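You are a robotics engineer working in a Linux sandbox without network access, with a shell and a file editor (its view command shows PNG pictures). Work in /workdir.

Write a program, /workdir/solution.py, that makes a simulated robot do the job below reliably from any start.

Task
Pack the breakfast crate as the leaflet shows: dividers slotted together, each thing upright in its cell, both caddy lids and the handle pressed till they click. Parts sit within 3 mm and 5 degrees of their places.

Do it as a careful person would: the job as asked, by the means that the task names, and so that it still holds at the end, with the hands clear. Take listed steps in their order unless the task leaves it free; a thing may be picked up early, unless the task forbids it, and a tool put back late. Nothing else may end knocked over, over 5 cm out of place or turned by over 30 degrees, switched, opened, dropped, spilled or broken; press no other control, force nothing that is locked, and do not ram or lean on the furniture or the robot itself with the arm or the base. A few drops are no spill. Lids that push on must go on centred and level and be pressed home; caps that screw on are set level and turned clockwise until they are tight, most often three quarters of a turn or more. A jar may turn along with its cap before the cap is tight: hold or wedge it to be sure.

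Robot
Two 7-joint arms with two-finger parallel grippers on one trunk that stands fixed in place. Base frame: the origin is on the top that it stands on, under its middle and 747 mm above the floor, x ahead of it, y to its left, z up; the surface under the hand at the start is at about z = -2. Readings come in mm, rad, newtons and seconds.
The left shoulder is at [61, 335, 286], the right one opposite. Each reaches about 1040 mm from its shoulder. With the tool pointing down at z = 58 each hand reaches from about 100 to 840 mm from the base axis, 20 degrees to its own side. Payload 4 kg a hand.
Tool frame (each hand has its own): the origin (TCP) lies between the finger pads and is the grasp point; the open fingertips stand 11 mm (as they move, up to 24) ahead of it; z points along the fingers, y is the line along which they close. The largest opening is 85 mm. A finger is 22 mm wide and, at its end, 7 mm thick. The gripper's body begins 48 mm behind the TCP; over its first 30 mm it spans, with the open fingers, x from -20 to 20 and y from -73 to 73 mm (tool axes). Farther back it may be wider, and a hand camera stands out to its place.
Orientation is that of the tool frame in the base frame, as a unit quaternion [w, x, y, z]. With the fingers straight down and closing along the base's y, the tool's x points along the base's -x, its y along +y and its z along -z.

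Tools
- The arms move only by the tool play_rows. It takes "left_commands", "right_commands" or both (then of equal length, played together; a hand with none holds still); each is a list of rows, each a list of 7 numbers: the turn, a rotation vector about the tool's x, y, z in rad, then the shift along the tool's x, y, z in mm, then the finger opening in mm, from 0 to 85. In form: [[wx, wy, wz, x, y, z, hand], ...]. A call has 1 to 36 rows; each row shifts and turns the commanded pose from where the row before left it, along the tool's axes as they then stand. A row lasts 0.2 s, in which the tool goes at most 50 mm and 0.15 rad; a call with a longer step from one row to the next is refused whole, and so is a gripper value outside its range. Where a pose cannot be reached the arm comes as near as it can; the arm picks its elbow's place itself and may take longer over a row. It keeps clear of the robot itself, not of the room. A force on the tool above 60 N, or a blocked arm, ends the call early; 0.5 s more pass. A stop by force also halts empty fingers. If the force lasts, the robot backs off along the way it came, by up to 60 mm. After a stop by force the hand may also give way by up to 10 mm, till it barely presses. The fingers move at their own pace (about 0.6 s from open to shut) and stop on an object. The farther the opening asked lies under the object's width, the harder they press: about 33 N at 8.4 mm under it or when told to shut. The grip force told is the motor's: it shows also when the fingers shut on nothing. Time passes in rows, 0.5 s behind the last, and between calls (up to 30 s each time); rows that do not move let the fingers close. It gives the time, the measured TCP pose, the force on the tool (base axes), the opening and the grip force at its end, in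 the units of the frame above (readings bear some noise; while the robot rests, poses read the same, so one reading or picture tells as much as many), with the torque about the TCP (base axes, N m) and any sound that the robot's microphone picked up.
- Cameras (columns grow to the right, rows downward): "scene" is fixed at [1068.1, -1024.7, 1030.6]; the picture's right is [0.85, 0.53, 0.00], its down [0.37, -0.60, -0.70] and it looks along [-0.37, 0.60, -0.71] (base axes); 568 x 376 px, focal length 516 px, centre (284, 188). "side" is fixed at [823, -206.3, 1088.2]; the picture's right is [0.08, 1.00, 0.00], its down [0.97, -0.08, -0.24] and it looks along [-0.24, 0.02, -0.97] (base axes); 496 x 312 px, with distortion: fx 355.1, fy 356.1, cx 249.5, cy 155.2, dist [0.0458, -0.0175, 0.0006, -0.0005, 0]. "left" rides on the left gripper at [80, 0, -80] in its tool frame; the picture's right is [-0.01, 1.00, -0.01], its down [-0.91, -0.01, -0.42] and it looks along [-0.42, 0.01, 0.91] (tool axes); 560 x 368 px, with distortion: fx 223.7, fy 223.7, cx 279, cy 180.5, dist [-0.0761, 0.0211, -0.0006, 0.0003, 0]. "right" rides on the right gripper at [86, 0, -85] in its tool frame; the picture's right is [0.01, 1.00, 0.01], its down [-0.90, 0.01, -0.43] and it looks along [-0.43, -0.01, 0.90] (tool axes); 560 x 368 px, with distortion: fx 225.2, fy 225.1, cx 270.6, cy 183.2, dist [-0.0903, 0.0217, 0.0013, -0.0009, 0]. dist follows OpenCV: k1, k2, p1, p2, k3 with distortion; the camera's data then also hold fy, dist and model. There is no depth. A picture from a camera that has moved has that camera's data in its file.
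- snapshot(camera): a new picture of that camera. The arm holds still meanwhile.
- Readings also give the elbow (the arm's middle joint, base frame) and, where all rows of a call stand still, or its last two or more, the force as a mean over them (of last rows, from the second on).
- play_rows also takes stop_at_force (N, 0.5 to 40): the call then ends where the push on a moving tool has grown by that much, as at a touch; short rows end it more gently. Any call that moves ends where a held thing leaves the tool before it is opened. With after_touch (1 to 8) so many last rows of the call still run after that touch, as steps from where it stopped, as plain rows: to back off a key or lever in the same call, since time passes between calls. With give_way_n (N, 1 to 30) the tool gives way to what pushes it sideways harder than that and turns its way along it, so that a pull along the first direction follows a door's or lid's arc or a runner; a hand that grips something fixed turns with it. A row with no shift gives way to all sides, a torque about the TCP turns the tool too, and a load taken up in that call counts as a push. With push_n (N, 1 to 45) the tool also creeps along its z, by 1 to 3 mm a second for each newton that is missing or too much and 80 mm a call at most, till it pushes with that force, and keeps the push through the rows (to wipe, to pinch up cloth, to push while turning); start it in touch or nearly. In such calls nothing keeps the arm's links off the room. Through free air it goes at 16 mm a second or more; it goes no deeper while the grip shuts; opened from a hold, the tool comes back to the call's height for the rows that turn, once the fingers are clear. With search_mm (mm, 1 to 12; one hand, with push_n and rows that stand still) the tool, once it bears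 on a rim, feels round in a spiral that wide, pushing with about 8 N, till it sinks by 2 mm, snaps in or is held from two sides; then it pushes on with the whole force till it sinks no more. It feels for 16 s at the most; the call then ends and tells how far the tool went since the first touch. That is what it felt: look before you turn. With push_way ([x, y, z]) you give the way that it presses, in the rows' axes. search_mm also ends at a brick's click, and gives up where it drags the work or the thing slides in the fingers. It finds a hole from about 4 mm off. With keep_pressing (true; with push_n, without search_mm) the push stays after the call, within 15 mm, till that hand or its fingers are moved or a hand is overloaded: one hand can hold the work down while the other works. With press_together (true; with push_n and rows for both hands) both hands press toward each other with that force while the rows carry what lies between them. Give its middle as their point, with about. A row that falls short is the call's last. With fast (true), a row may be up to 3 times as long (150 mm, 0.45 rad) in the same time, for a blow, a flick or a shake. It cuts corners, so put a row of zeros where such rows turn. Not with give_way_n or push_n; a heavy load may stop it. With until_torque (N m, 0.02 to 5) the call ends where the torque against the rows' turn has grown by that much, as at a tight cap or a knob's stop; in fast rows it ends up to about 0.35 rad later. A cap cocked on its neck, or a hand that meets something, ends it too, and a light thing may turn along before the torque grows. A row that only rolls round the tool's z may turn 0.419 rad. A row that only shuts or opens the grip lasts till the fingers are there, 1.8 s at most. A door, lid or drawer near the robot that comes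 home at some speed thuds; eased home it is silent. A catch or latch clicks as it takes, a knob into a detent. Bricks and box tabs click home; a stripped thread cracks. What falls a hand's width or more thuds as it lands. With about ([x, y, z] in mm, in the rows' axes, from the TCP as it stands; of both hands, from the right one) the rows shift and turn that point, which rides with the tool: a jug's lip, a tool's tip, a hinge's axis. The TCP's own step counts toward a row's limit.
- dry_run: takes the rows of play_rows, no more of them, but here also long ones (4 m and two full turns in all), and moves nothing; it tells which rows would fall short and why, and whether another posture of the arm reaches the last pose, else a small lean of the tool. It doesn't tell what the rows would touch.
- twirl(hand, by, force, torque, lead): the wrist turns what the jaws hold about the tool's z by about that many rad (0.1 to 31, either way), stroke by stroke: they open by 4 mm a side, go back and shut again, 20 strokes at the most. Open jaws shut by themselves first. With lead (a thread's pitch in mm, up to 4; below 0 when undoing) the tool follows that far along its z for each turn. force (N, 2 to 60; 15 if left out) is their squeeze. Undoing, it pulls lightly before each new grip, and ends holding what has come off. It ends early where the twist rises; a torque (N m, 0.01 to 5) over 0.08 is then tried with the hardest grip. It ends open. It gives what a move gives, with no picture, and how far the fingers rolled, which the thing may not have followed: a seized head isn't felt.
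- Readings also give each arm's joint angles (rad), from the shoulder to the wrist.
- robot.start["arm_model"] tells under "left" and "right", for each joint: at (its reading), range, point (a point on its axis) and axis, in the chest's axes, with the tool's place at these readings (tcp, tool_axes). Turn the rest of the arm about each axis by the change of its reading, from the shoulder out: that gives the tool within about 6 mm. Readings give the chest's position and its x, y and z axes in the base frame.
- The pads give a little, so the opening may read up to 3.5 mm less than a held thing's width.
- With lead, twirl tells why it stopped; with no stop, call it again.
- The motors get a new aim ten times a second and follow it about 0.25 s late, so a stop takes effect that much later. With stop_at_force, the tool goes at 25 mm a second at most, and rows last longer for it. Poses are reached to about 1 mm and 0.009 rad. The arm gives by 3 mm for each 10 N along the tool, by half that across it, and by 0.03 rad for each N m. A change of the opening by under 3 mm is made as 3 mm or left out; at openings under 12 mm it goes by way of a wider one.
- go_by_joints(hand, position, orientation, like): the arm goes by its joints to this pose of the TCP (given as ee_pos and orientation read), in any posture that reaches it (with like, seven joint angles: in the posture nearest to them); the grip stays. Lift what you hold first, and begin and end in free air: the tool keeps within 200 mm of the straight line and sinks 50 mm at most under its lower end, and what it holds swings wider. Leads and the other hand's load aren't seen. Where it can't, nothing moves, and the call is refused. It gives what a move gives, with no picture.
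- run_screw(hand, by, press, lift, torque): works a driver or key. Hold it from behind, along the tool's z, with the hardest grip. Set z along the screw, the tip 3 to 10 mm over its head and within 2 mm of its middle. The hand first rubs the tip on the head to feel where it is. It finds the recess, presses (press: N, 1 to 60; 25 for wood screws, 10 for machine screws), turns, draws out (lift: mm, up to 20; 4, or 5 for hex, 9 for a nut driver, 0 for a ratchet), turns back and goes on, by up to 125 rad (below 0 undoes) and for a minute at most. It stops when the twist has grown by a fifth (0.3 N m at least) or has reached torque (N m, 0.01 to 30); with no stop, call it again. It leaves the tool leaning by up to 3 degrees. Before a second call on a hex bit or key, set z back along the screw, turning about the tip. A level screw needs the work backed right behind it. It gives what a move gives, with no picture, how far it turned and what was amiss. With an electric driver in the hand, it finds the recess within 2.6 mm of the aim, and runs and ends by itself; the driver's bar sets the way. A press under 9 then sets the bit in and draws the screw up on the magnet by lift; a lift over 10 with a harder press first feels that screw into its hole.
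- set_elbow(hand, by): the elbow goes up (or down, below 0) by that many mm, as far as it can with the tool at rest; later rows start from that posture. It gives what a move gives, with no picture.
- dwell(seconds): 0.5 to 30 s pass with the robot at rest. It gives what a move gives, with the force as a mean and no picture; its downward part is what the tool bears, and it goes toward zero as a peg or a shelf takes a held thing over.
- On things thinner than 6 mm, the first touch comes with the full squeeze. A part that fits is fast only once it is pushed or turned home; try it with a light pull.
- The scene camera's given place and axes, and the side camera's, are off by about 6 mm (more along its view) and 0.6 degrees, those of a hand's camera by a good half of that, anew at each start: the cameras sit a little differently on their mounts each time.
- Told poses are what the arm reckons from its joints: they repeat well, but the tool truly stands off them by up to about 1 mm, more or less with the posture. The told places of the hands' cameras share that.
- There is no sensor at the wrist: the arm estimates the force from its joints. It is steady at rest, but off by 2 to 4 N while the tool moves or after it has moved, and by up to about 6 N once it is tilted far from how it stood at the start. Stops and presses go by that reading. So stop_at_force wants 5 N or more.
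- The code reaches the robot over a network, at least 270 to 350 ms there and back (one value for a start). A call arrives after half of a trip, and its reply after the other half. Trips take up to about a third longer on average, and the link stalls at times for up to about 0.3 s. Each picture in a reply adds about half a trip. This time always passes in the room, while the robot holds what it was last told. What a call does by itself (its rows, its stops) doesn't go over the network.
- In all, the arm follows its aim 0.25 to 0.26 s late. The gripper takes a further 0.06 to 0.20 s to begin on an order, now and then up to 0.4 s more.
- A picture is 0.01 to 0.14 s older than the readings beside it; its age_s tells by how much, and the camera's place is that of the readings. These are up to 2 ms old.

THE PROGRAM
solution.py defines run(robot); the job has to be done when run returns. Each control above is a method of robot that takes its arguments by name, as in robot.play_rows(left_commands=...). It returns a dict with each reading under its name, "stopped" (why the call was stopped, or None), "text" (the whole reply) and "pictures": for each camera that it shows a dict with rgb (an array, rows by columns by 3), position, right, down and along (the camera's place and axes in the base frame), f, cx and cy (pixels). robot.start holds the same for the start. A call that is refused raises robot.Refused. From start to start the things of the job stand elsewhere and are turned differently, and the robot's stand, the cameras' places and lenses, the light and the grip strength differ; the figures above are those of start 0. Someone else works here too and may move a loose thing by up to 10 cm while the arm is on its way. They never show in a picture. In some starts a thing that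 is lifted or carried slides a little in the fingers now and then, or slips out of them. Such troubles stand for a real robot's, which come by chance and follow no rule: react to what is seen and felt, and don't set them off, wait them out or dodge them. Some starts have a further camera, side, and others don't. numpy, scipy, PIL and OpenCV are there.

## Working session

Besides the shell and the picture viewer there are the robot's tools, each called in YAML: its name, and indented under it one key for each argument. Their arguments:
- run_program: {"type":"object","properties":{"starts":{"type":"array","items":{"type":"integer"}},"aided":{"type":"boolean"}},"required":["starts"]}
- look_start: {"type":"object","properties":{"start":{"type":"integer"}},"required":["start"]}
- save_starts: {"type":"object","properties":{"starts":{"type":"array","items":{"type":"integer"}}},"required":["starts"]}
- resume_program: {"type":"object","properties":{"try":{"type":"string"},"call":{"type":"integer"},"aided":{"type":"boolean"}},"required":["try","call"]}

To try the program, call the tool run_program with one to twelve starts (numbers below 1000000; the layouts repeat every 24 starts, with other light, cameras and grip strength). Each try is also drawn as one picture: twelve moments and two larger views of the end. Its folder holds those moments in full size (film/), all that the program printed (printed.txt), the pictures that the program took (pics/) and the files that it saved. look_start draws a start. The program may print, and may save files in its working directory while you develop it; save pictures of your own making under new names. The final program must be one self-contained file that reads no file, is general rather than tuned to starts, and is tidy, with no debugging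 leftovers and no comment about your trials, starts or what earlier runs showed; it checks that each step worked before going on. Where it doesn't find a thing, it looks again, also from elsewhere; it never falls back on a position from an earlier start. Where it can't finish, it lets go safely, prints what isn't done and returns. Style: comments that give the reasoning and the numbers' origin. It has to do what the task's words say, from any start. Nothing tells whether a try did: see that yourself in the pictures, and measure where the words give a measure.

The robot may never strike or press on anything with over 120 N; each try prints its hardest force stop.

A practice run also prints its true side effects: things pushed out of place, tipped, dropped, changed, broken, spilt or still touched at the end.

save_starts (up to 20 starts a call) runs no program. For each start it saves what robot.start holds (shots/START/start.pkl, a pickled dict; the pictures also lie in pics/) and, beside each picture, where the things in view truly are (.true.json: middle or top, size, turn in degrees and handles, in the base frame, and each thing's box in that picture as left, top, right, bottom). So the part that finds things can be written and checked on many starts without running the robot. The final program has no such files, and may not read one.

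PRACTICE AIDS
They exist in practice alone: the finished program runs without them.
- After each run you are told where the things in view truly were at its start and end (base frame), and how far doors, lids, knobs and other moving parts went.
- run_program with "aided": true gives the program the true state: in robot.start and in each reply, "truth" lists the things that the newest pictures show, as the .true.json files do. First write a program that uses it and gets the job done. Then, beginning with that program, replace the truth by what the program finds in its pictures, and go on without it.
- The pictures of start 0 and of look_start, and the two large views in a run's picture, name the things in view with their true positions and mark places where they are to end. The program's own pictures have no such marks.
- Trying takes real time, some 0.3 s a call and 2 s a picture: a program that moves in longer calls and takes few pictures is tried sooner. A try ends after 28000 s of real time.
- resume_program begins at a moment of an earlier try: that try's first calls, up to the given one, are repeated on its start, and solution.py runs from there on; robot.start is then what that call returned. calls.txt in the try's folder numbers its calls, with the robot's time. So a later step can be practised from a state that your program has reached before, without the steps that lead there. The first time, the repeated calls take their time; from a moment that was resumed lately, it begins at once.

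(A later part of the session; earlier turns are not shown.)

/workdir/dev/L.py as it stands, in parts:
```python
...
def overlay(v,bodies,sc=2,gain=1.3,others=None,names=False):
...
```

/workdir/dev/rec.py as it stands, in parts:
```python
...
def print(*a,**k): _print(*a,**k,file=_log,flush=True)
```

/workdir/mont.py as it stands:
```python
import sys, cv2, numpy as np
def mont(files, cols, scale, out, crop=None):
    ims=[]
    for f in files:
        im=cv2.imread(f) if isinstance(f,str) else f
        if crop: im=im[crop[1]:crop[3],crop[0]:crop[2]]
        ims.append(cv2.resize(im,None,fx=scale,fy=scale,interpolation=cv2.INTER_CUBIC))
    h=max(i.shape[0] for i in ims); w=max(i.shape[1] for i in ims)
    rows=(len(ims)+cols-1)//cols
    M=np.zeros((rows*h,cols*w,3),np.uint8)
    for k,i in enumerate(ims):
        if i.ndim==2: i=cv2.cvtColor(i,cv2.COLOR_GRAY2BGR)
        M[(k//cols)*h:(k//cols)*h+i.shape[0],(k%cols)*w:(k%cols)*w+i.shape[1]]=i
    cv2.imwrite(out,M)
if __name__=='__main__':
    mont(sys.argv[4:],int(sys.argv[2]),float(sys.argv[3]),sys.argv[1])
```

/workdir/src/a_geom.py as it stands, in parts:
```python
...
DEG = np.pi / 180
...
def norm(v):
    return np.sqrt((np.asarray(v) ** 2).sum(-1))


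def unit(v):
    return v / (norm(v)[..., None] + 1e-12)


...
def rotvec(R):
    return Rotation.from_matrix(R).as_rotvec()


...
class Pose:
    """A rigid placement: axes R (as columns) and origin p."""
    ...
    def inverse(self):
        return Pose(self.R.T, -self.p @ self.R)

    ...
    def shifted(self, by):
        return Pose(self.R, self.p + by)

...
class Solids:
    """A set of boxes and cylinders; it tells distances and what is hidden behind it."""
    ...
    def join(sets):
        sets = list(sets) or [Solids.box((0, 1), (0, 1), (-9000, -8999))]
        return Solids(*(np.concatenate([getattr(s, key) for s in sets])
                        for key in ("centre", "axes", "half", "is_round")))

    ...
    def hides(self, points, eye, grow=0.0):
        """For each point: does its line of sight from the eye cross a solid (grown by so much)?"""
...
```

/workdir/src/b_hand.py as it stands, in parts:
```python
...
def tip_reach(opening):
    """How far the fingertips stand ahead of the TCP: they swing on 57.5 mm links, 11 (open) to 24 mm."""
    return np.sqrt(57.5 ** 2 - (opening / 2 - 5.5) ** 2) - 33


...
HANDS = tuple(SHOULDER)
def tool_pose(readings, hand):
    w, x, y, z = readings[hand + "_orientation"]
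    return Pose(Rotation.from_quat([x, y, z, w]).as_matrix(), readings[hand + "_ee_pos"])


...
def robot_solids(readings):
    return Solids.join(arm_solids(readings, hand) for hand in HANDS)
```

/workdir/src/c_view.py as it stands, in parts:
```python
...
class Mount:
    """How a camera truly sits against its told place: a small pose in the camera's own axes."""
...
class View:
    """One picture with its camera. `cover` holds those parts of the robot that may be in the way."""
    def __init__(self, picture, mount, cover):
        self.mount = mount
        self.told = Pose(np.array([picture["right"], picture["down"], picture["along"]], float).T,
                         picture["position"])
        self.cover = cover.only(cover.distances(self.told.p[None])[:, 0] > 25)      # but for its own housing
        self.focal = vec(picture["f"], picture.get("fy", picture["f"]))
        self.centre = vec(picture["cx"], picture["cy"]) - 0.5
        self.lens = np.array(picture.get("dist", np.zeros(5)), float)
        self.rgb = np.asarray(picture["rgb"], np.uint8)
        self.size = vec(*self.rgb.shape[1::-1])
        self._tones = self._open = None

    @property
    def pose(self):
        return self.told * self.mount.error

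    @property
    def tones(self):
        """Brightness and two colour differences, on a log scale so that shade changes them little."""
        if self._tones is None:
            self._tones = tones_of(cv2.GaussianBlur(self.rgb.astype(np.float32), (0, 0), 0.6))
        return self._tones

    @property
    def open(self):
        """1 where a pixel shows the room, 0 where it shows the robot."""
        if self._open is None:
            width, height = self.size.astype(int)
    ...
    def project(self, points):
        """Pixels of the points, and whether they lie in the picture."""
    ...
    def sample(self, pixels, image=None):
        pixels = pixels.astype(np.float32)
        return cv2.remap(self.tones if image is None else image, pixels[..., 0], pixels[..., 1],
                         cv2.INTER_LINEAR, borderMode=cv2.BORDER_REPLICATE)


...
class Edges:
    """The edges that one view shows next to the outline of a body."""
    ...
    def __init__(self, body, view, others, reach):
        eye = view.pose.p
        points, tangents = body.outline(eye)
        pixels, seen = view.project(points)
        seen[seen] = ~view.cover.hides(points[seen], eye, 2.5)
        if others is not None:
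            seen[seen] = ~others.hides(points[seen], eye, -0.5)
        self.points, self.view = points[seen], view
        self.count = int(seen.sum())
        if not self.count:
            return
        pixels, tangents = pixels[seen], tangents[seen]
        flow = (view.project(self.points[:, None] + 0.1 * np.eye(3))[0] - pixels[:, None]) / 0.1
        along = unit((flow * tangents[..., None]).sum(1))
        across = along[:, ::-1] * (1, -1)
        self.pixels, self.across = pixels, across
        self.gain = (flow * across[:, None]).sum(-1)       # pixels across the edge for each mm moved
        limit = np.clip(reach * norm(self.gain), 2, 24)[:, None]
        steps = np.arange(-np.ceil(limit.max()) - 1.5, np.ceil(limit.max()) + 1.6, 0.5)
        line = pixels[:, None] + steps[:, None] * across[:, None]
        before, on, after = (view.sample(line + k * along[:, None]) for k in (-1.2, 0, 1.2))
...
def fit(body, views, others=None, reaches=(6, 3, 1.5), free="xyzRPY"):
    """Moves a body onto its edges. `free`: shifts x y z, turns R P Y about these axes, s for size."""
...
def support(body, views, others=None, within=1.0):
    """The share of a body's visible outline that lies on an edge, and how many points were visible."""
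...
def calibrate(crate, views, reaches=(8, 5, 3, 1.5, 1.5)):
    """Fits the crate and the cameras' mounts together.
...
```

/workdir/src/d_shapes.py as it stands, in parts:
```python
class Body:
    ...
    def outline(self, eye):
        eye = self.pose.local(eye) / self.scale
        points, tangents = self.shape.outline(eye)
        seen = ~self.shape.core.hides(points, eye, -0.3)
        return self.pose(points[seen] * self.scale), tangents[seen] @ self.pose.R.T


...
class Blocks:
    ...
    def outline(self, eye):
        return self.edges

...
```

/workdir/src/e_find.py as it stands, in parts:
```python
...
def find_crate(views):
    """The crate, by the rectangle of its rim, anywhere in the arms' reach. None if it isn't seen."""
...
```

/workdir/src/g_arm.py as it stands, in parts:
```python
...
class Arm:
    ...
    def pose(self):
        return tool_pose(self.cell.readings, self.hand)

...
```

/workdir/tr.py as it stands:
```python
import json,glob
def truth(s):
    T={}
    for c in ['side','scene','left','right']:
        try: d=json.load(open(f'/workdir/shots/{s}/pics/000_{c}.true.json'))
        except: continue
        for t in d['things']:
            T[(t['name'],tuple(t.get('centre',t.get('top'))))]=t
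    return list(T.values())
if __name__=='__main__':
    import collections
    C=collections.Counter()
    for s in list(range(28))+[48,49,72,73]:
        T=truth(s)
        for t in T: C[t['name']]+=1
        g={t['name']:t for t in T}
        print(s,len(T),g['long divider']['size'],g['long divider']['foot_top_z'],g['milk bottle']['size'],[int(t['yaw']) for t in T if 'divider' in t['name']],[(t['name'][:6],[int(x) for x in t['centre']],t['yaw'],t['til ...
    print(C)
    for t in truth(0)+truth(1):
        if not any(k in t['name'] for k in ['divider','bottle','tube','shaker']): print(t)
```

run_program:
  starts: [7,10,12,13,15,19]

```text
start 7: the program ran to its end; ended at 86 s after 60 calls; force stops 0; side effects: none; picture: runs/006_start7/film.png
truly, at the start (base frame, mm): long divider middle [608.0, 254.0, 28.0], turned -10.0 degrees; long divider middle [614.0, 288.0, 28.0], turned -10.0 degrees; short divider middle [577.0, 137.0, 28.0], turned -6.0 degrees; short divider middle [600.0, 174.0, 28.0], turned -10.0 degrees; short divider middle [612.0, 203.0, 28.0], turned -8.0 degrees; milk bottle middle [653.0, -294.0, 63.0], turned 18.0 degrees; orange juice bottle middle [347.0, -404.0, 63.0], turned -144.0 degrees; berry juice bottle middle [412.0, -403.0, 63.0], turned 180.0 degrees; water bottle middle [356.0, -199.0, 54.0], turned 88.0 degrees; tea caddy middle [507.0, -424.0, 45.0], turned 108.0 degrees; muesli tube middle [287.0, -217.0, 19.0], turned 86.0 degrees; biscuit tube middle [439.0, -254.0, 52.0], turned 15.0 degrees; coffee caddy middle [543.0, -293.0, 45.0], turned -54.0 degrees; jam jar middle [703.0, -75.0, 38.0], turned 70.0 degrees; salt shaker middle [330.0, -47.0, 17.0], turned -95.0 degrees; pepper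 shaker middle [592.0, -446.0, 42.0], turned -41.0 degrees
truly, at the end (base frame, mm): long divider middle [608.0, 254.0, 28.0], turned -10.0 degrees; long divider middle [614.0, 288.0, 28.0], turned -10.0 degrees; short divider middle [577.0, 137.0, 28.0], turned -6.0 degrees; short divider middle [600.0, 174.0, 28.0], turned -10.0 degrees; short divider middle [612.0, 203.0, 28.0], turned -8.0 degrees; milk bottle middle [653.0, -294.0, 63.0], turned 18.0 degrees; orange juice bottle middle [347.0, -404.0, 63.0], turned -144.0 degrees; berry juice bottle middle [412.0, -403.0, 63.0], turned 180.0 degrees; water bottle middle [356.0, -199.0, 54.0], turned 88.0 degrees; tea caddy middle [507.0, -424.0, 45.0], turned 108.0 degrees; muesli tube middle [287.0, -217.0, 19.0], turned 86.0 degrees; biscuit tube middle [439.0, -254.0, 52.0], turned 15.0 degrees; coffee caddy middle [543.0, -293.0, 45.0], turned -54.0 degrees; jam jar middle [703.0, -75.0, 38.0], turned 70.0 degrees; salt shaker middle [330.0, -47.0, 17.0], turned -95.0 degrees; pepper shaker middle [592.0, -446.0, 42.0], turned -41.0 degrees

start 10: the program ran to its end; ended at 85 s after 60 calls; force stops 0; side effects: none; picture: runs/006_start10/film.png
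truly, at the start (base frame, mm): long divider middle [471.0, 439.0, 27.0], turned 8.0 degrees; long divider middle [466.0, 473.0, 27.0], turned 8.0 degrees; short divider middle [470.0, 325.0, 27.0], turned 13.0 degrees; short divider middle [480.0, 369.0, 27.0], turned 8.0 degrees; short divider middle [475.0, 404.0, 27.0], turned 8.0 degrees; milk bottle middle [315.0, -52.0, 45.0], turned 92.0 degrees; orange juice bottle middle [591.0, -172.0, 62.0], turned 180.0 degrees; berry juice bottle middle [299.0, 45.0, 45.0], turned 108.0 degrees; water bottle middle [622.0, 164.0, 62.0], turned -12.0 degrees; tea caddy middle [663.0, -85.0, 43.0], turned -53.0 degrees; muesli tube middle [490.0, -262.0, 51.0], turned -118.0 degrees; biscuit tube middle [537.0, -198.0, 51.0], turned 4.0 degrees; coffee caddy middle [537.0, -103.0, 43.0], turned -135.0 degrees; jam jar middle [595.0, -313.0, 17.0], turned -173.0 degrees; salt shaker middle [474.0, -37.0, 41.0], turned -25.0 degrees; pepper shaker middle [721.0, -266.0, 32.0], turned 169.0 degrees
truly, at the end (base frame, mm): long divider middle [471.0, 439.0, 27.0], turned 8.0 degrees; long divider middle [466.0, 473.0, 27.0], turned 8.0 degrees; short divider middle [470.0, 325.0, 27.0], turned 13.0 degrees; short divider middle [480.0, 369.0, 27.0], turned 8.0 degrees; short divider middle [475.0, 404.0, 27.0], turned 8.0 degrees; milk bottle middle [315.0, -52.0, 45.0], turned 92.0 degrees; orange juice bottle middle [591.0, -172.0, 62.0], turned 180.0 degrees; berry juice bottle middle [299.0, 45.0, 45.0], turned 108.0 degrees; water bottle middle [622.0, 164.0, 62.0], turned -12.0 degrees; tea caddy middle [663.0, -85.0, 43.0], turned -53.0 degrees; muesli tube middle [490.0, -262.0, 51.0], turned -118.0 degrees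; biscuit tube middle [537.0, -198.0, 51.0], turned 4.0 degrees; coffee caddy middle [537.0, -103.0, 43.0], turned -135.0 degrees; jam jar middle [595.0, -313.0, 17.0], turned -173.0 degrees; salt shaker middle [474.0, -37.0, 41.0], turned -25.0 degrees; pepper shaker middle [721.0, -266.0, 32.0], turned 169.0 degrees

start 12: the program ran to its end; ended at 89 s after 60 calls; force stops 0; side effects: none; picture: runs/006_start12/film.png
truly, at the start (base frame, mm): long divider middle [751.0, 253.0, 27.0], turned -41.0 degrees; long divider middle [767.0, 272.0, 27.0], turned -43.0 degrees; short divider middle [665.0, 155.0, 27.0], turned -43.0 degrees; short divider middle [690.0, 181.0, 27.0], turned -43.0 degrees; short divider middle [714.0, 207.0, 27.0], turned -43.0 degrees; milk bottle middle [381.0, -201.0, 63.0], turned -23.0 degrees; orange juice bottle middle [280.0, -185.0, 63.0], turned -70.0 degrees; berry juice bottle middle [389.0, 173.0, 17.0], turned 30.0 degrees; water bottle middle [179.0, -199.0, 63.0], turned 102.0 degrees; tea caddy middle [237.0, -357.0, 17.0], turned 125.0 degrees; muesli tube middle [171.0, -29.0, 17.0], turned -121.0 degrees; biscuit tube middle [422.0, -122.0, 51.0], turned 137.0 degrees; coffee caddy middle [327.0, 92.0, 17.0], turned -141.0 degrees; jam jar middle [458.0, -220.0, 37.0], turned 89.0 degrees; salt shaker middle [70.0, -154.0, 16.0], turned -130.0 degrees; pepper shaker middle [334.0, -361.0, 41.0], turned -64.0 degrees
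truly, at the end (base frame, mm): long divider middle [751.0, 253.0, 27.0], turned -41.0 degrees; long divider middle [767.0, 272.0, 27.0], turned -43.0 degrees; short divider middle [665.0, 155.0, 27.0], turned -43.0 degrees; short divider middle [690.0, 181.0, 27.0], turned -43.0 degrees; short divider middle [714.0, 207.0, 27.0], turned -43.0 degrees; milk bottle middle [381.0, -201.0, 63.0], turned -23.0 degrees; orange juice bottle middle [280.0, -185.0, 63.0], turned -70.0 degrees; berry juice bottle middle [389.0, 173.0, 17.0], turned 30.0 degrees; water bottle middle [179.0, -199.0, 63.0], turned 102.0 degrees; tea caddy middle [237.0, -357.0, 17.0], turned 125.0 degrees; muesli tube middle [171.0, -29.0, 17.0], turned -121.0 degrees; biscuit tube middle [422.0, -122.0, 51.0], turned 137.0 degrees; coffee caddy middle [327.0, 92.0, 17.0], turned -141.0 degrees; jam jar middle [458.0, -220.0, 37.0], turned 89.0 degrees; salt shaker middle [70.0, -154.0, 16.0], turned -130.0 degrees; pepper shaker middle [334.0, -361.0, 41.0], turned -64.0 degrees

start 13: the program ran to its end; ended at 90 s after 60 calls; force stops 0; side effects: none; picture: runs/006_start13/film.png
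truly, at the start (base frame, mm): long divider middle [522.0, 328.0, 25.0], turned -6.0 degrees; long divider middle [526.0, 363.0, 25.0], turned -6.0 degrees; short divider middle [511.0, 223.0, 25.0], turned -6.0 degrees; short divider middle [515.0, 258.0, 25.0], turned -6.0 degrees; short divider middle [519.0, 293.0, 25.0], turned -6.0 degrees; milk bottle middle [213.0, -285.0, 15.0], turned -92.0 degrees; orange juice bottle middle [606.0, 11.0, 60.0], turned 110.0 degrees; berry juice bottle middle [330.0, -348.0, 60.0], turned 76.0 degrees; water bottle middle [314.0, -224.0, 60.0], turned 20.0 degrees; tea caddy middle [517.0, -359.0, 42.0], turned 47.0 degrees; muesli tube middle [393.0, -197.0, 49.0], turned 1.0 degrees; biscuit tube middle [499.0, -223.0, 49.0], turned -122.0 degrees; coffee caddy middle [273.0, -74.0, 35.0], turned 131.0 degrees; jam jar middle [586.0, -273.0, 35.0], turned 161.0 degrees; salt shaker middle [309.0, 89.0, 15.0], turned -95.0 degrees; pepper shaker middle [577.0, -366.0, 39.0], turned 60.0 degrees
truly, at the end (base frame, mm): long divider middle [522.0, 328.0, 25.0], turned -6.0 degrees; long divider middle [526.0, 363.0, 25.0], turned -6.0 degrees; short divider middle [511.0, 223.0, 25.0], turned -6.0 degrees; short divider middle [515.0, 258.0, 25.0], turned -6.0 degrees; short divider middle [519.0, 293.0, 25.0], turned -6.0 degrees; milk bottle middle [213.0, -285.0, 15.0], turned -92.0 degrees; orange juice bottle middle [606.0, 11.0, 60.0], turned 110.0 degrees; berry juice bottle middle [330.0, -348.0, 60.0], turned 76.0 degrees; water bottle middle [314.0, -224.0, 60.0], turned 20.0 degrees; tea caddy middle [517.0, -359.0, 42.0], turned 47.0 degrees; muesli tube middle [393.0, -197.0, 49.0], turned 1.0 degrees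; biscuit tube middle [499.0, -223.0, 49.0], turned -122.0 degrees; coffee caddy middle [273.0, -74.0, 35.0], turned 131.0 degrees; jam jar middle [586.0, -273.0, 35.0], turned 161.0 degrees; salt shaker middle [309.0, 89.0, 15.0], turned -95.0 degrees; pepper shaker middle [577.0, -366.0, 39.0], turned 60.0 degrees

start 15: the program ran to its end; ended at 97 s after 60 calls; force stops 0; side effects: none; picture: runs/006_start15/film.png
truly, at the start (base frame, mm): long divider middle [695.0, 288.0, 23.0], turned -34.0 degrees; long divider middle [715.0, 318.0, 23.0], turned -34.0 degrees; short divider middle [635.0, 200.0, 23.0], turned -34.0 degrees; short divider middle [655.0, 229.0, 23.0], turned -34.0 degrees; short divider middle [687.0, 266.0, 23.0], turned -32.0 degrees; milk bottle middle [92.0, -150.0, 13.0], turned -127.0 degrees; orange juice bottle middle [273.0, -226.0, 59.0], turned -19.0 degrees; berry juice bottle middle [253.0, 44.0, 40.0], turned -106.0 degrees; water bottle middle [351.0, -162.0, 59.0], turned -78.0 degrees; tea caddy middle [406.0, -317.0, 40.0], turned -93.0 degrees; muesli tube middle [282.0, -170.0, 47.0], turned 63.0 degrees; biscuit tube middle [292.0, -87.0, 47.0], turned 173.0 degrees; coffee caddy middle [433.0, -123.0, 40.0], turned -86.0 degrees; jam jar middle [312.0, -289.0, 34.0], turned 142.0 degrees; salt shaker middle [385.0, -213.0, 37.0], turned 177.0 degrees; pepper shaker middle [477.0, -231.0, 37.0], turned 107.0 degrees
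truly, at the end (base frame, mm): long divider middle [695.0, 288.0, 23.0], turned -34.0 degrees; long divider middle [715.0, 318.0, 23.0], turned -34.0 degrees; short divider middle [635.0, 200.0, 23.0], turned -34.0 degrees; short divider middle [655.0, 229.0, 23.0], turned -34.0 degrees; short divider middle [687.0, 266.0, 23.0], turned -32.0 degrees; milk bottle middle [92.0, -150.0, 13.0], turned -127.0 degrees; orange juice bottle middle [273.0, -226.0, 59.0], turned -19.0 degrees; berry juice bottle middle [253.0, 44.0, 40.0], turned -106.0 degrees; water bottle middle [351.0, -162.0, 59.0], turned -78.0 degrees; tea caddy middle [406.0, -317.0, 40.0], turned -93.0 degrees; muesli tube middle [282.0, -170.0, 47.0], turned 63.0 degrees; biscuit tube middle [292.0, -87.0, 47.0], turned 173.0 degrees; coffee caddy middle [433.0, -123.0, 40.0], turned -86.0 degrees; jam jar middle [312.0, -289.0, 34.0], turned 142.0 degrees; salt shaker middle [385.0, -213.0, 37.0], turned 177.0 degrees; pepper shaker middle [477.0, -231.0, 37.0], turned 107.0 degrees

start 19: the program ran to its end; ended at 88 s after 60 calls; force stops 0; side effects: none; picture: runs/006_start19/film.png
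truly, at the start (base frame, mm): long divider middle [564.0, 358.0, 23.0], turned -6.0 degrees; long divider middle [568.0, 392.0, 23.0], turned -6.0 degrees; short divider middle [554.0, 255.0, 23.0], turned -6.0 degrees; short divider middle [557.0, 274.0, 23.0], turned -5.0 degrees; short divider middle [561.0, 323.0, 23.0], turned -6.0 degrees; milk bottle middle [452.0, -361.0, 49.0], turned -93.0 degrees; orange juice bottle middle [485.0, -127.0, 58.0], turned -67.0 degrees; berry juice bottle middle [324.0, -32.0, 29.0], turned -101.0 degrees; water bottle middle [529.0, -237.0, 58.0], turned -97.0 degrees; tea caddy middle [581.0, -384.0, 13.0], turned -1.0 degrees; muesli tube middle [273.0, -186.0, 14.0], turned -95.0 degrees; biscuit tube middle [446.0, -180.0, 47.0], turned -77.0 degrees; coffee caddy middle [636.0, -31.0, 39.0], turned 124.0 degrees; jam jar middle [479.0, -279.0, 33.0], turned -14.0 degrees; salt shaker middle [649.0, -214.0, 37.0], turned -96.0 degrees; pepper shaker middle [593.0, -123.0, 37.0], turned -65.0 degrees
truly, at the end (base frame, mm): long divider middle [564.0, 358.0, 23.0], turned -6.0 degrees; long divider middle [568.0, 392.0, 23.0], turned -6.0 degrees; short divider middle [554.0, 255.0, 23.0], turned -6.0 degrees; short divider middle [557.0, 274.0, 23.0], turned -5.0 degrees; short divider middle [561.0, 323.0, 23.0], turned -6.0 degrees; milk bottle middle [452.0, -361.0, 49.0], turned -93.0 degrees; orange juice bottle middle [485.0, -127.0, 58.0], turned -67.0 degrees; berry juice bottle middle [324.0, -32.0, 29.0], turned -101.0 degrees; water bottle middle [529.0, -237.0, 58.0], turned -97.0 degrees; tea caddy middle [581.0, -384.0, 13.0], turned -1.0 degrees; muesli tube middle [273.0, -186.0, 14.0], turned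 -95.0 degrees; biscuit tube middle [446.0, -180.0, 47.0], turned -77.0 degrees; coffee caddy middle [636.0, -31.0, 39.0], turned 124.0 degrees; jam jar middle [479.0, -279.0, 33.0], turned -14.0 degrees; salt shaker middle [649.0, -214.0, 37.0], turned -96.0 degrees; pepper shaker middle [593.0, -123.0, 37.0], turned -65.0 degrees
```

```bash
cd /workdir; grep -c " no " runs/006*/log.txt; tail -12 runs/006_start12/log.txt | cut -c1-200
```

```text
runs/006_start10/log.txt:0
runs/006_start12/log.txt:0
runs/006_start13/log.txt:0
runs/006_start15/log.txt:0
runs/006_start19/log.txt:0
runs/006_start7/log.txt:0
right (-40, -200, 320) 0 [ 1.15 -1.89] [-1.288, -0.78, -1.52, 1.752, -0.665, 1.431, -0.963] [1.93  0.011]
right (-20, -10, 300) 0 [ 1.23 -1.86] [-1.682, -1.021, -1.719, 1.21, -0.859, 1.471, -1.115] [2.393 0.004]
right (0, 60, 280) 0 [1.01 0.09] [-2.016, -0.803, -2.14, 1.335, -0.803, 1.255, 0.637] [1.47  0.005]
right (0, -200, 320) 0 [1.1  0.18] [-1.543, -0.293, -1.777, 1.941, -0.332, 1.183, 0.621] [0.619 0.005]
[-1.475, 0.234, -1.189, 1.51, 0.216, 1.546, -0.23] [-0.607, 0.089, -0.093, 1.527, 0.01, 1.529, -0.003] 5.0 .6, 2.4]
right_wrist_torque: [-0.13, 0.1, 0.03]
right_gripper_width: 85.3
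right_grip_force: 0.1
right_joint angles: [-0.607, 0.089, -0.093, 1.527, 0.01, 1.529, -0.003]
right_elbow: [87.1, -356.1, 705.1]
chest position: [0.0, 0.0, 285.7]
chest axes: [[1.0, 0.0, 0.0], [0.0, 1.0, 0.0], [0.0, 0.0, 1.0]]
```

```bash
cd /workdir; cat >> dev/L.py <<'EOF'
def records(run):
    f=open(glob.glob(f'/workdir/runs/{run}/rec.pkl')[-1],'rb'); out=[]
    while True:
        try: out.append(pickle.load(f))
        except Exception: return out
def load(run):
    R=records(run); rd=R[0][2]; M={c:Mount() for c in rd['pictures']}
    first=[View(p,M[c],robot_solids(rd)) for c,p in rd['pictures'].items()]
    for v,c in zip(first,rd['pictures']): v.name=c
    V=[]
    for i,(n,kw,o) in enumerate(R[1:]):
        if n=='snapshot':
            c=kw['camera']; V.append(View(o['pictures'][c],M[c],robot_solids(rd))); V[-1].name=c; V[-1].rd=rd; V[-1].call=i+1
        elif 'clock' in o: rd=o
    return first,V,M
def prep(run):
    first,V,M=load(run)
    crate=find_crate(first); H=[v for v in V if v.name in HANDS][:18]
    calibrate(crate,H)
    return crate,H,V,M
def surveys(): return sorted([os.path.basename(os.path.dirname(p)) for p in glob.glob('/workdir/runs/00[5-9]*/rec.pkl') if '005_start12' not in p],key=lambda r:int(r.split('start')[1])%24)
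EOF
sed -i '/#DBG/d' src/e_find.py; cat > dev/t3.py <<'EOF'
from L import *
ims=[]
for run in surveys():
    crate,H,V,M=prep(run); s=int(run.split('start')[1]); T=truth(s)
    d=[t for t in T if t['name']=='long divider'][0]
    print(run,crate.pose.p,round(crate.scale*236,1),d['size'][0],d['foot_top_z'],[np.r_[M[h].error.p,rotvec(M[h].error.R)/DEG] for h in HANDS])
    if s: ims.append(overlay(H[14],[],1.15))
mont(ims,3,1,'../v/a.png')
EOF
cd dev; python3 t3.py
```

```text
005_start0 [ 488.   -120.83    4.9 ] 237.1 236.0 [7.0, 51.0] [array([-0.74,  0.29,  0.47, -0.08,  0.12, -0.09]), array([-2.83,  4.53, -4.79,  1.05,  0.69,  0.22])]
006_start7 [525.19 -30.1   -5.31] 238.8 237.0 [6.0, 51.0] [array([-1.78, -0.68,  4.27,  0.33,  0.12, -0.12]), array([ 1.69, -1.77,  3.21,  0.53,  0.35,  0.11])]
006_start10 [472.38 142.4   -4.69] 240.5 238.0 [4.0, 49.0] [array([-5.33, -0.62,  2.06,  0.08,  0.34,  0.23]), array([-1.46, -0.51, -1.44, -0.38,  0.21,  0.15])]
006_start12 [510.83  41.78   2.54] 244.1 243.0 [4.0, 50.0] [array([-1.9 , -4.73, -8.17,  0.23,  0.38,  0.12]), array([ 0.18, -2.42, -1.54,  0.42, -0.12,  0.17])]
006_start13 [458.89  41.67  -0.13] 240.0 239.0 [3.0, 47.0] [array([ 1.7 , -0.7 , -3.02,  0.19, -0.38,  0.16]), array([ 2.13, -1.28, -3.65,  0.17, -0.08, -0.25])]
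006_start15 [500.21  63.61  -3.69] 237.9 243.0 [0.0, 46.0] [array([ 1.61, -0.62,  2.9 ,  0.53,  0.18,  0.32]), array([-1.66,  0.91,  5.02,  0.28,  0.01, -0.47])]
006_start19 [501.53  77.35  -0.84] 235.6 234.0 [1.0, 45.0] [array([-0.08,  4.95, -0.38, -0.08, -0.23,  0.24]), array([ 2.49, -0.29, -0.58,  0.01, -0.11, -0.09])]
```

View /workdir/v/a.png

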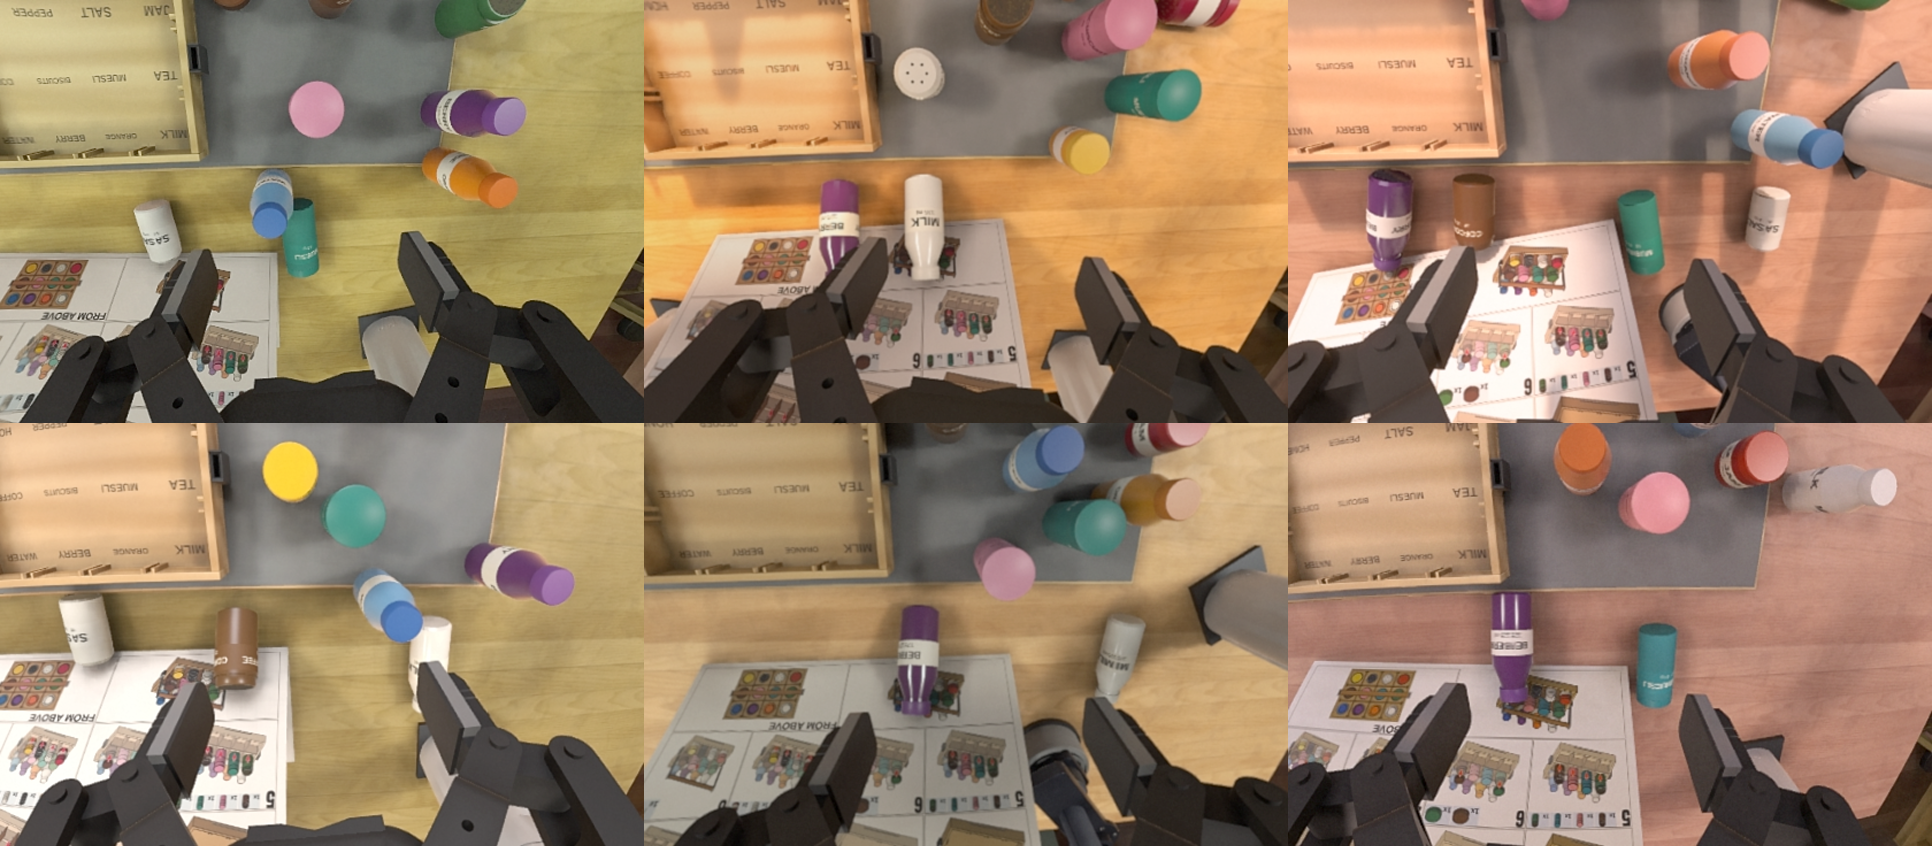

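```bash
cd /workdir; cat >> src/d_shapes.py <<'EOF'
def pads_shape(opening=85.2):
    w, tip = opening / 2, tip_reach(opening)
    lines = []
    for side in (-1, 1):
        lines += [((-9, side * w, tip), (9, side * w, tip)), ((11, side * (w + 1), tip), (11, side * (w + 6), tip))]
        lines += [((x, side * y, tip - 3), (x, side * y, tip - 34)) for x, y in ((-11, w), (11, w), (11, w + 7))]
    return Blocks([], lines, (0, 0, 0), 2)
PADS=pads_shape()
EOF
cat >> src/c_view.py <<'EOF'
def edge_votes(view, points, tangents):
    """For an array of points (tries by outline points): how well an edge runs there along the tangents."""
    pixels, _ = view.project(points)
    middle = points[len(points) // 2]
    ax, ay = unit(view.project(middle + 0.1 * tangents)[0] - view.project(middle)[0]).T
    return (view.sample(pixels, view.field) * np.stack([ay * ay - ax * ax, -2 * ax * ay], -1)).sum(-1)


def shift_search(body, views, reach, pitch, others=None):
    """Tries a body at all shifts within `reach` (x, y, z) and leaves it at the best."""
    shifts = pitch * np.array(list(itertools.product(*(range(-int(r / pitch), int(r / pitch) + 1) for r in reach))))
    score = np.zeros(len(shifts))
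    for view in views:
        points, tangents = visible_outline(body, view, others)
        if len(points):
            score += np.maximum(edge_votes(view, points + shifts[:, None], tangents), 0).sum(1)
    body.pose = body.pose.shifted(shifts[score.argmax()])
    return body


def visible_outline(body, view, others):
    eye = view.pose.p
    points, tangents = body.outline(eye)
    seen = view.project(points)[1]
    seen[seen] = ~view.cover.hides(points[seen], eye, 2.5)
    if others is not None:
        seen[seen] = ~others.hides(points[seen], eye, -0.5)
    return points[seen], tangents[seen]


def orientations(tones):
    """Edges as strength (0 to 1) times the cosine and sine of twice their normal's direction."""
    gx, gy = np.gradient(tones, axis=(0, 1))
    field = np.stack([(gx * gx - gy * gy).sum(-1), 2 * (gx * gy).sum(-1)], -1)
    return field / (norm(field)[..., None] + Edges.CLEAR ** 2)


EOF
python3 - <<'EOF'
s=open('src/c_view.py').read()
s=s.replace("self._tones = self._open = None","self._tones = self._open = self._field = None").replace("""    @property
    def open(self):""","""    @property
    def field(self):
        if self._field is None:
            self._field = orientations(self.tones) * np.float32([-1, 1])
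        return self._field

    @property
    def open(self):""").replace("""        eye = view.pose.p
        points, tangents = body.outline(eye)
        pixels, seen = view.project(points)
        seen[seen] = ~view.cover.hides(points[seen], eye, 2.5)
        if others is not None:
            seen[seen] = ~others.hides(points[seen], eye, -0.5)
        self.points, self.view = points[seen], view
        self.count = int(seen.sum())
        if not self.count:
            return
        pixels, tangents = pixels[seen], tangents[seen]
""","""        self.points, tangents = visible_outline(body, view, others)
        self.view, self.count = view, len(self.points)
        if not self.count:
            return
        pixels = view.project(self.points)[0]
""")
open('src/c_view.py','w').write(s)
EOF
cat > dev/t4.py <<'EOF'
from L import *
ims=[]
for run in surveys():
    first,V,M=load(run); s=int(run.split('start')[1]); T=truth(s)
    crate=find_crate(first)
    for h in HANDS:
        H=[v for v in V if v.name==h]
        m=copy.copy(H[0]); m.rgb=np.mean([v.rgb for v in H],0).astype(np.uint8); m.cover=Solids.join([])
        m.told=tool_pose(m.rd,h).inverse()*m.told
        b=Body('pads',PADS,Pose(),1.)
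        shift_search(b,[m],(12,12,12),1.5); fit(b,[m],reaches=(1.5,1,1),free='xyz')
        e=Edges(b,m,None,1.)
        r=e.offset/norm(e.gain); k=0;o=[]
        for n in [9,2,16,16,16]*2:
            g=unit(e.gain[k]); o.append(np.median(r[k:k+n])*np.sign(g[2] if n<10 else g[1]*np.sign(e.points[k,1]))); k+=n
        print(run,h,b.pose.p,np.round(support(b,[m],within=.5),2),np.array(o))
        if s in(0,7): ims.append(overlay(m,[b],3)[560:1000,400:1300])
        M[h].error=Pose(p=-b.pose.p@m.told.R)
    H=[v for v in V if v.name in HANDS]
    t=time.time();shift_search(crate,H,(8,8,12),2);t=time.time()-t
    fit(crate,H,reaches=(4,3,2,1.5),free='xyzYs')
    d=[t for t in T if t['name']=='long divider'][0]
    print('   ',crate.pose.p,round(crate.scale*236,1),d['size'][0],d['foot_top_z'],support(crate,H),t)
    if s in (7,15): ims.append(overlay(H[10],[crate],3)[250:850,400:1300])
mont(ims,2,1,'../v/a.png')
EOF
cd dev; python3 t4.py
```

```text
005_start0 left [ 2.84 -0.27 -0.59] [  0.57 118.  ] [ 0.03  0.62 -0.32  0.13 -0.   -0.06  0.14 -0.64  0.    0.25]
005_start0 right [ 1.46 -1.8  -2.95] [  0.71 118.  ] [-0.28 -0.    0.24 -0.1  -0.27  0.22  0.44  0.41 -0.   -0.03]
    [ 487.23 -118.41    5.82] 236.2 236.0 [7.0, 51.0] (np.float64(0.6196961424754088), 3199) 0.8963174819946289
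006_start7 left [ 4.31 -1.58 -5.13] [  0.56 118.  ] [-0.02 -0.36 -0.57  0.    0.16  0.06  0.   -0.47  0.08  0.  ]
006_start7 right [ 1.44 -6.01  1.87] [  0.6 118. ] [ 0.07 -0.   -0.84  0.12 -0.   -0.04  0.    0.24 -0.01 -0.36]
    [525.35 -24.11   3.79] 237.3 237.0 [6.0, 51.0] (np.float64(0.7124446782171383), 2918) 0.8171877861022949
006_start10 left [ 2.19  3.41 -7.85] [  0.55 118.  ] [-0.   -0.   -0.02  0.64 -0.64  0.03  0.   -0.01  0.6  -0.62]
006_start10 right [ 4.67 -4.28  6.74] [  0.52 118.  ] [-0.06 -0.   -0.69 -0.    0.03  0.1   0.   -0.48  0.08  0.65]
    [475.26 146.67   1.99] 239.2 238.0 [4.0, 49.0] (np.float64(0.7894179100912604), 3087) 0.8455047607421875
006_start12 left [-7.24  1.89  4.64] [  0.6 118. ] [-0.17 -0.    0.02  0.82 -0.43  0.16  0.    0.3   0.8  -0.17]
006_start12 right [-4.75  0.46 -2.15] [  0.74 118.  ] [ 0.41 -0.32  0.26 -0.01 -0.06 -0.11  0.    0.32 -0.05 -0.09]
    [504.63  42.62   2.22] 235.9 243.0 [4.0, 50.0] (np.float64(0.5197954918694296), 3136) 0.8977892398834229
006_start13 left [-2.74 -1.96  1.7 ] [  0.67 118.  ] [ 0.16 -0.    0.31 -0.   -0.05 -0.14  0.    0.22  0.   -0.18]
006_start13 right [-1.72 -2.56  3.23] [  0.53 118.  ] [ 0.24 -0.33 -0.61  0.21 -0.   -0.49  0.   -0.05  0.89 -0.65]
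    [459.42  39.99   1.75] 238.9 239.0 [3.0, 47.0] (np.float64(0.5827866770713825), 3011) 0.817549467086792
006_start15 left [-4.03 -1.96  3.88] [  0.65 118.  ] [ 0.01 -0.    0.08  0.72 -0.43  0.    0.    0.36 -0.06 -0.1 ]
006_start15 right [-0.48  1.01  3.27] [  0.51 118.  ] [ 0.02 -0.1  -0.45  0.17 -0.    0.    0.   -0.69  0.01  0.  ]
    [500.46  58.02   0.67] 233.0 243.0 [0.0, 46.0] (np.float64(0.5277563305628882), 2974) 0.8448970317840576
006_start19 left [5.09 0.32 1.63] [  0.59 118.  ] [-0.03 -0.    0.04  0.83 -0.52  0.02  0.    0.05  0.63 -0.52]
006_start19 right [-0.86 -2.05  0.34] [  0.8 118. ] [ 0.15  0.06  0.38  0.02 -0.05 -0.13  0.    0.14  0.02 -0.28]
    [501.71  77.19  -1.13] 235.4 234.0 [1.0, 45.0] (np.float64(0.8202220623915991), 2877) 0.7880895137786865
```

View /workdir/v/a.png

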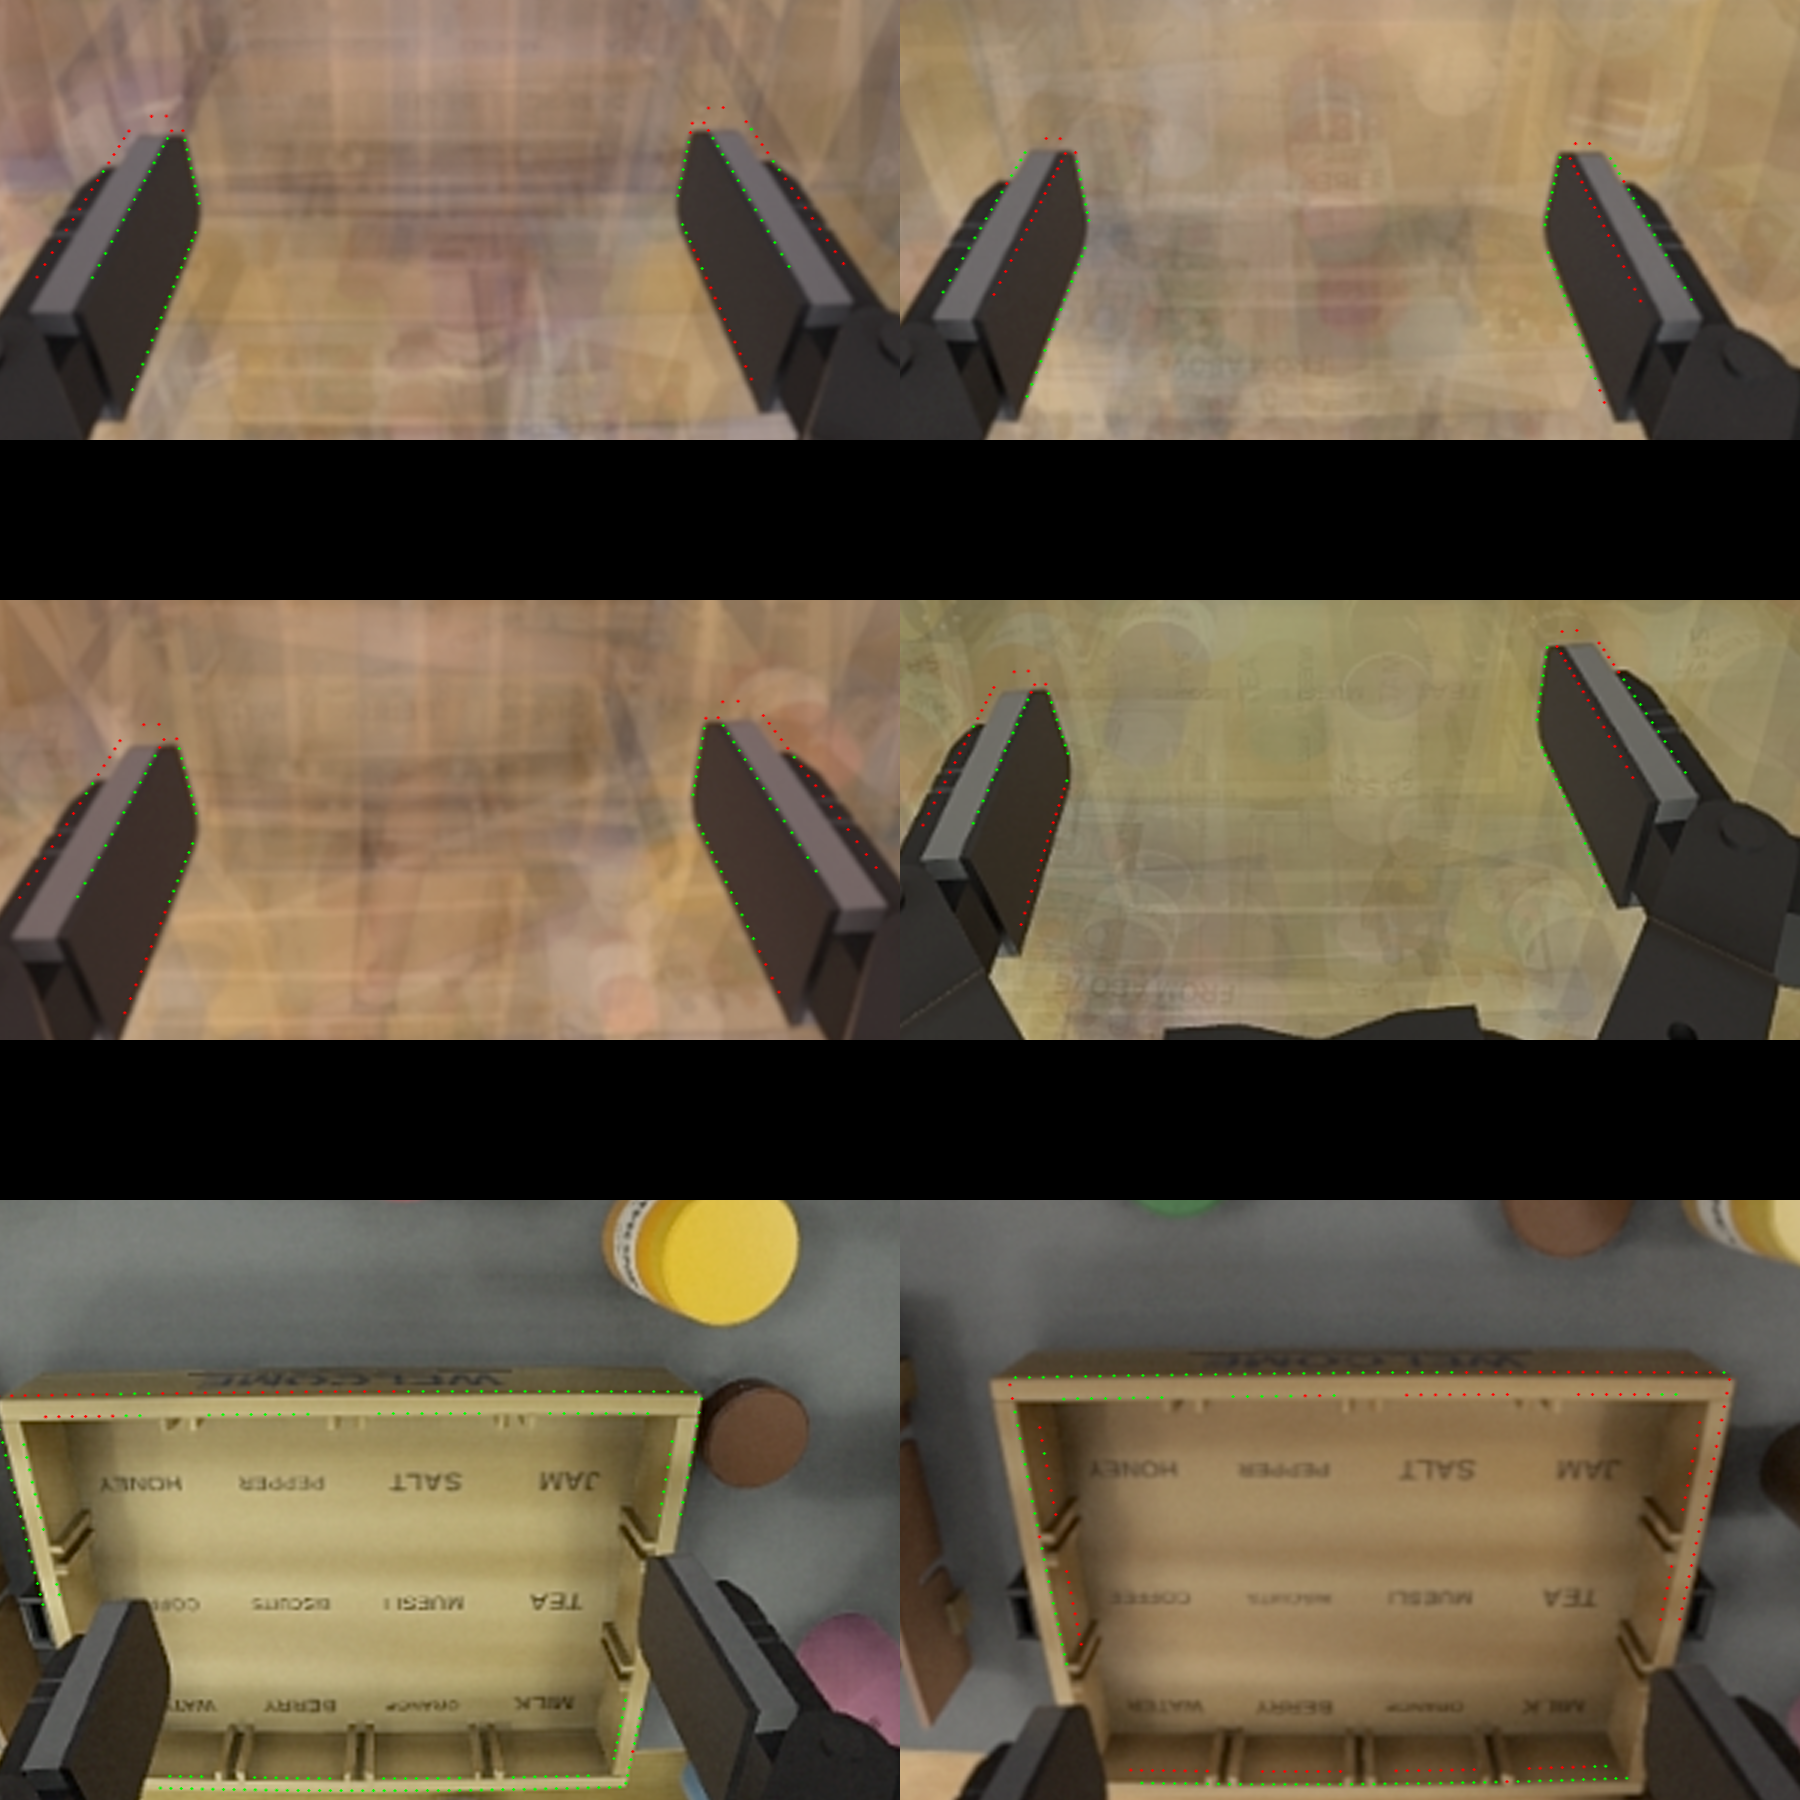

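```bash
cd /workdir; python3 - <<'EOF'
s=open('src/d_shapes.py').read()
s=s[:s.index('def pads_shape')]+'''def pads_shape(opening=85.2):
    w, tip = opening / 2, tip_reach(opening)
    lines = []
    for side in (-1, 1):
        lines += [((-7, side * w, tip), (7, side * w, tip))]
        lines += [((x, side * y, tip - 4), (x, side * y, tip - 36)) for x, y in ((-11, w), (11, w + 1.0), (11, w + 7.0))]
        lines += [((11, side * (w + 2), tip - 37.5), (11, side * (w + 6), tip - 37.5))]
    return Blocks([], lines, (0, 0, 0), 1)
PADS=pads_shape()
'''
open('src/d_shapes.py','w').write(s)
s=open('dev/t4.py').read()
s=s.replace("[9,2,16,16,16]","[14,32,32,32,4]").replace("n<10","n<20").replace("shift_search(crate,H,(8,8,12),2);","")
s=s.replace("    print('   '","    if 0: print('   '")
open('dev/t4.py','w').write(s)
EOF
cd dev; python3 t4.py
```

```text
005_start0 left [ 1.33 -0.34 -0.55] [  0.88 228.  ] [ 0.08  0.25  0.05 -0.35  0.37 -0.12  0.06  0.04 -0.43 -0.1 ]
005_start0 right [ 1.97 -1.78 -2.94] [  0.84 228.  ] [-0.31  0.03  0.01 -0.54 -0.06  0.25  0.2   0.13 -0.33  0.57]
006_start7 left [ 2.84 -1.57 -5.04] [  0.89 228.  ] [-0.09  0.1   0.02 -0.45 -0.08  0.05  0.16  0.06 -0.39  0.2 ]
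006_start7 right [ 0.62 -5.41  1.2 ] [  0.81 228.  ] [-0.18 -0.07  0.22 -0.47  0.14  0.77  0.07  0.24 -0.37  0.  ]
006_start10 left [ 1.7   3.43 -7.58] [  0.9 228. ] [-0.13  0.18  0.01 -0.39  0.11 -0.08  0.19  0.02 -0.37  0.11]
006_start10 right [ 3.2  -4.17  6.8 ] [  0.86 228.  ] [-0.2   0.03  0.05 -0.52 -0.27  0.17  0.12  0.09 -0.38  0.2 ]
006_start12 left [-7.33  1.94  4.8 ] [  0.92 228.  ] [-0.27  0.09  0.02 -0.35 -0.08  0.17  0.3   0.06 -0.16  0.5 ]
006_start12 right [-4.27  0.46 -1.53] [  0.88 228.  ] [ 0.19  0.1   0.28 -0.31  0.45 -0.43  0.08  0.04 -0.41 -0.22]
006_start13 left [-2.28 -1.95  1.87] [  0.91 228.  ] [ 0.09  0.12  0.15 -0.32  0.37 -0.2   0.02  0.07 -0.45 -0.07]
006_start13 right [-2.53 -2.24  2.92] [  0.87 228.  ] [ 0.09  0.04  0.13 -0.45  0.14 -0.09 -0.05  0.13 -0.51 -0.17]
006_start15 left [-3.93 -1.79  4.14] [  0.88 228.  ] [-0.25  0.18 -0.01 -0.36 -0.01  0.08  0.17  0.14 -0.29  0.25]
006_start15 right [-1.9   0.91  3.48] [  0.84 228.  ] [ 0.03  0.08  0.04 -0.45  0.17 -0.16  0.01  0.04 -0.49 -0.06]
006_start19 left [4.83 0.28 1.69] [  0.9 228. ] [ 0.02  0.12  0.05 -0.41 -0.01 -0.02  0.21  0.03 -0.33  0.03]
006_start19 right [-0.28 -2.09  0.47] [  0.85 228.  ] [ 0.16  0.06  0.11 -0.44  0.14 -0.21 -0.05  0.12 -0.55 -0.18]
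```

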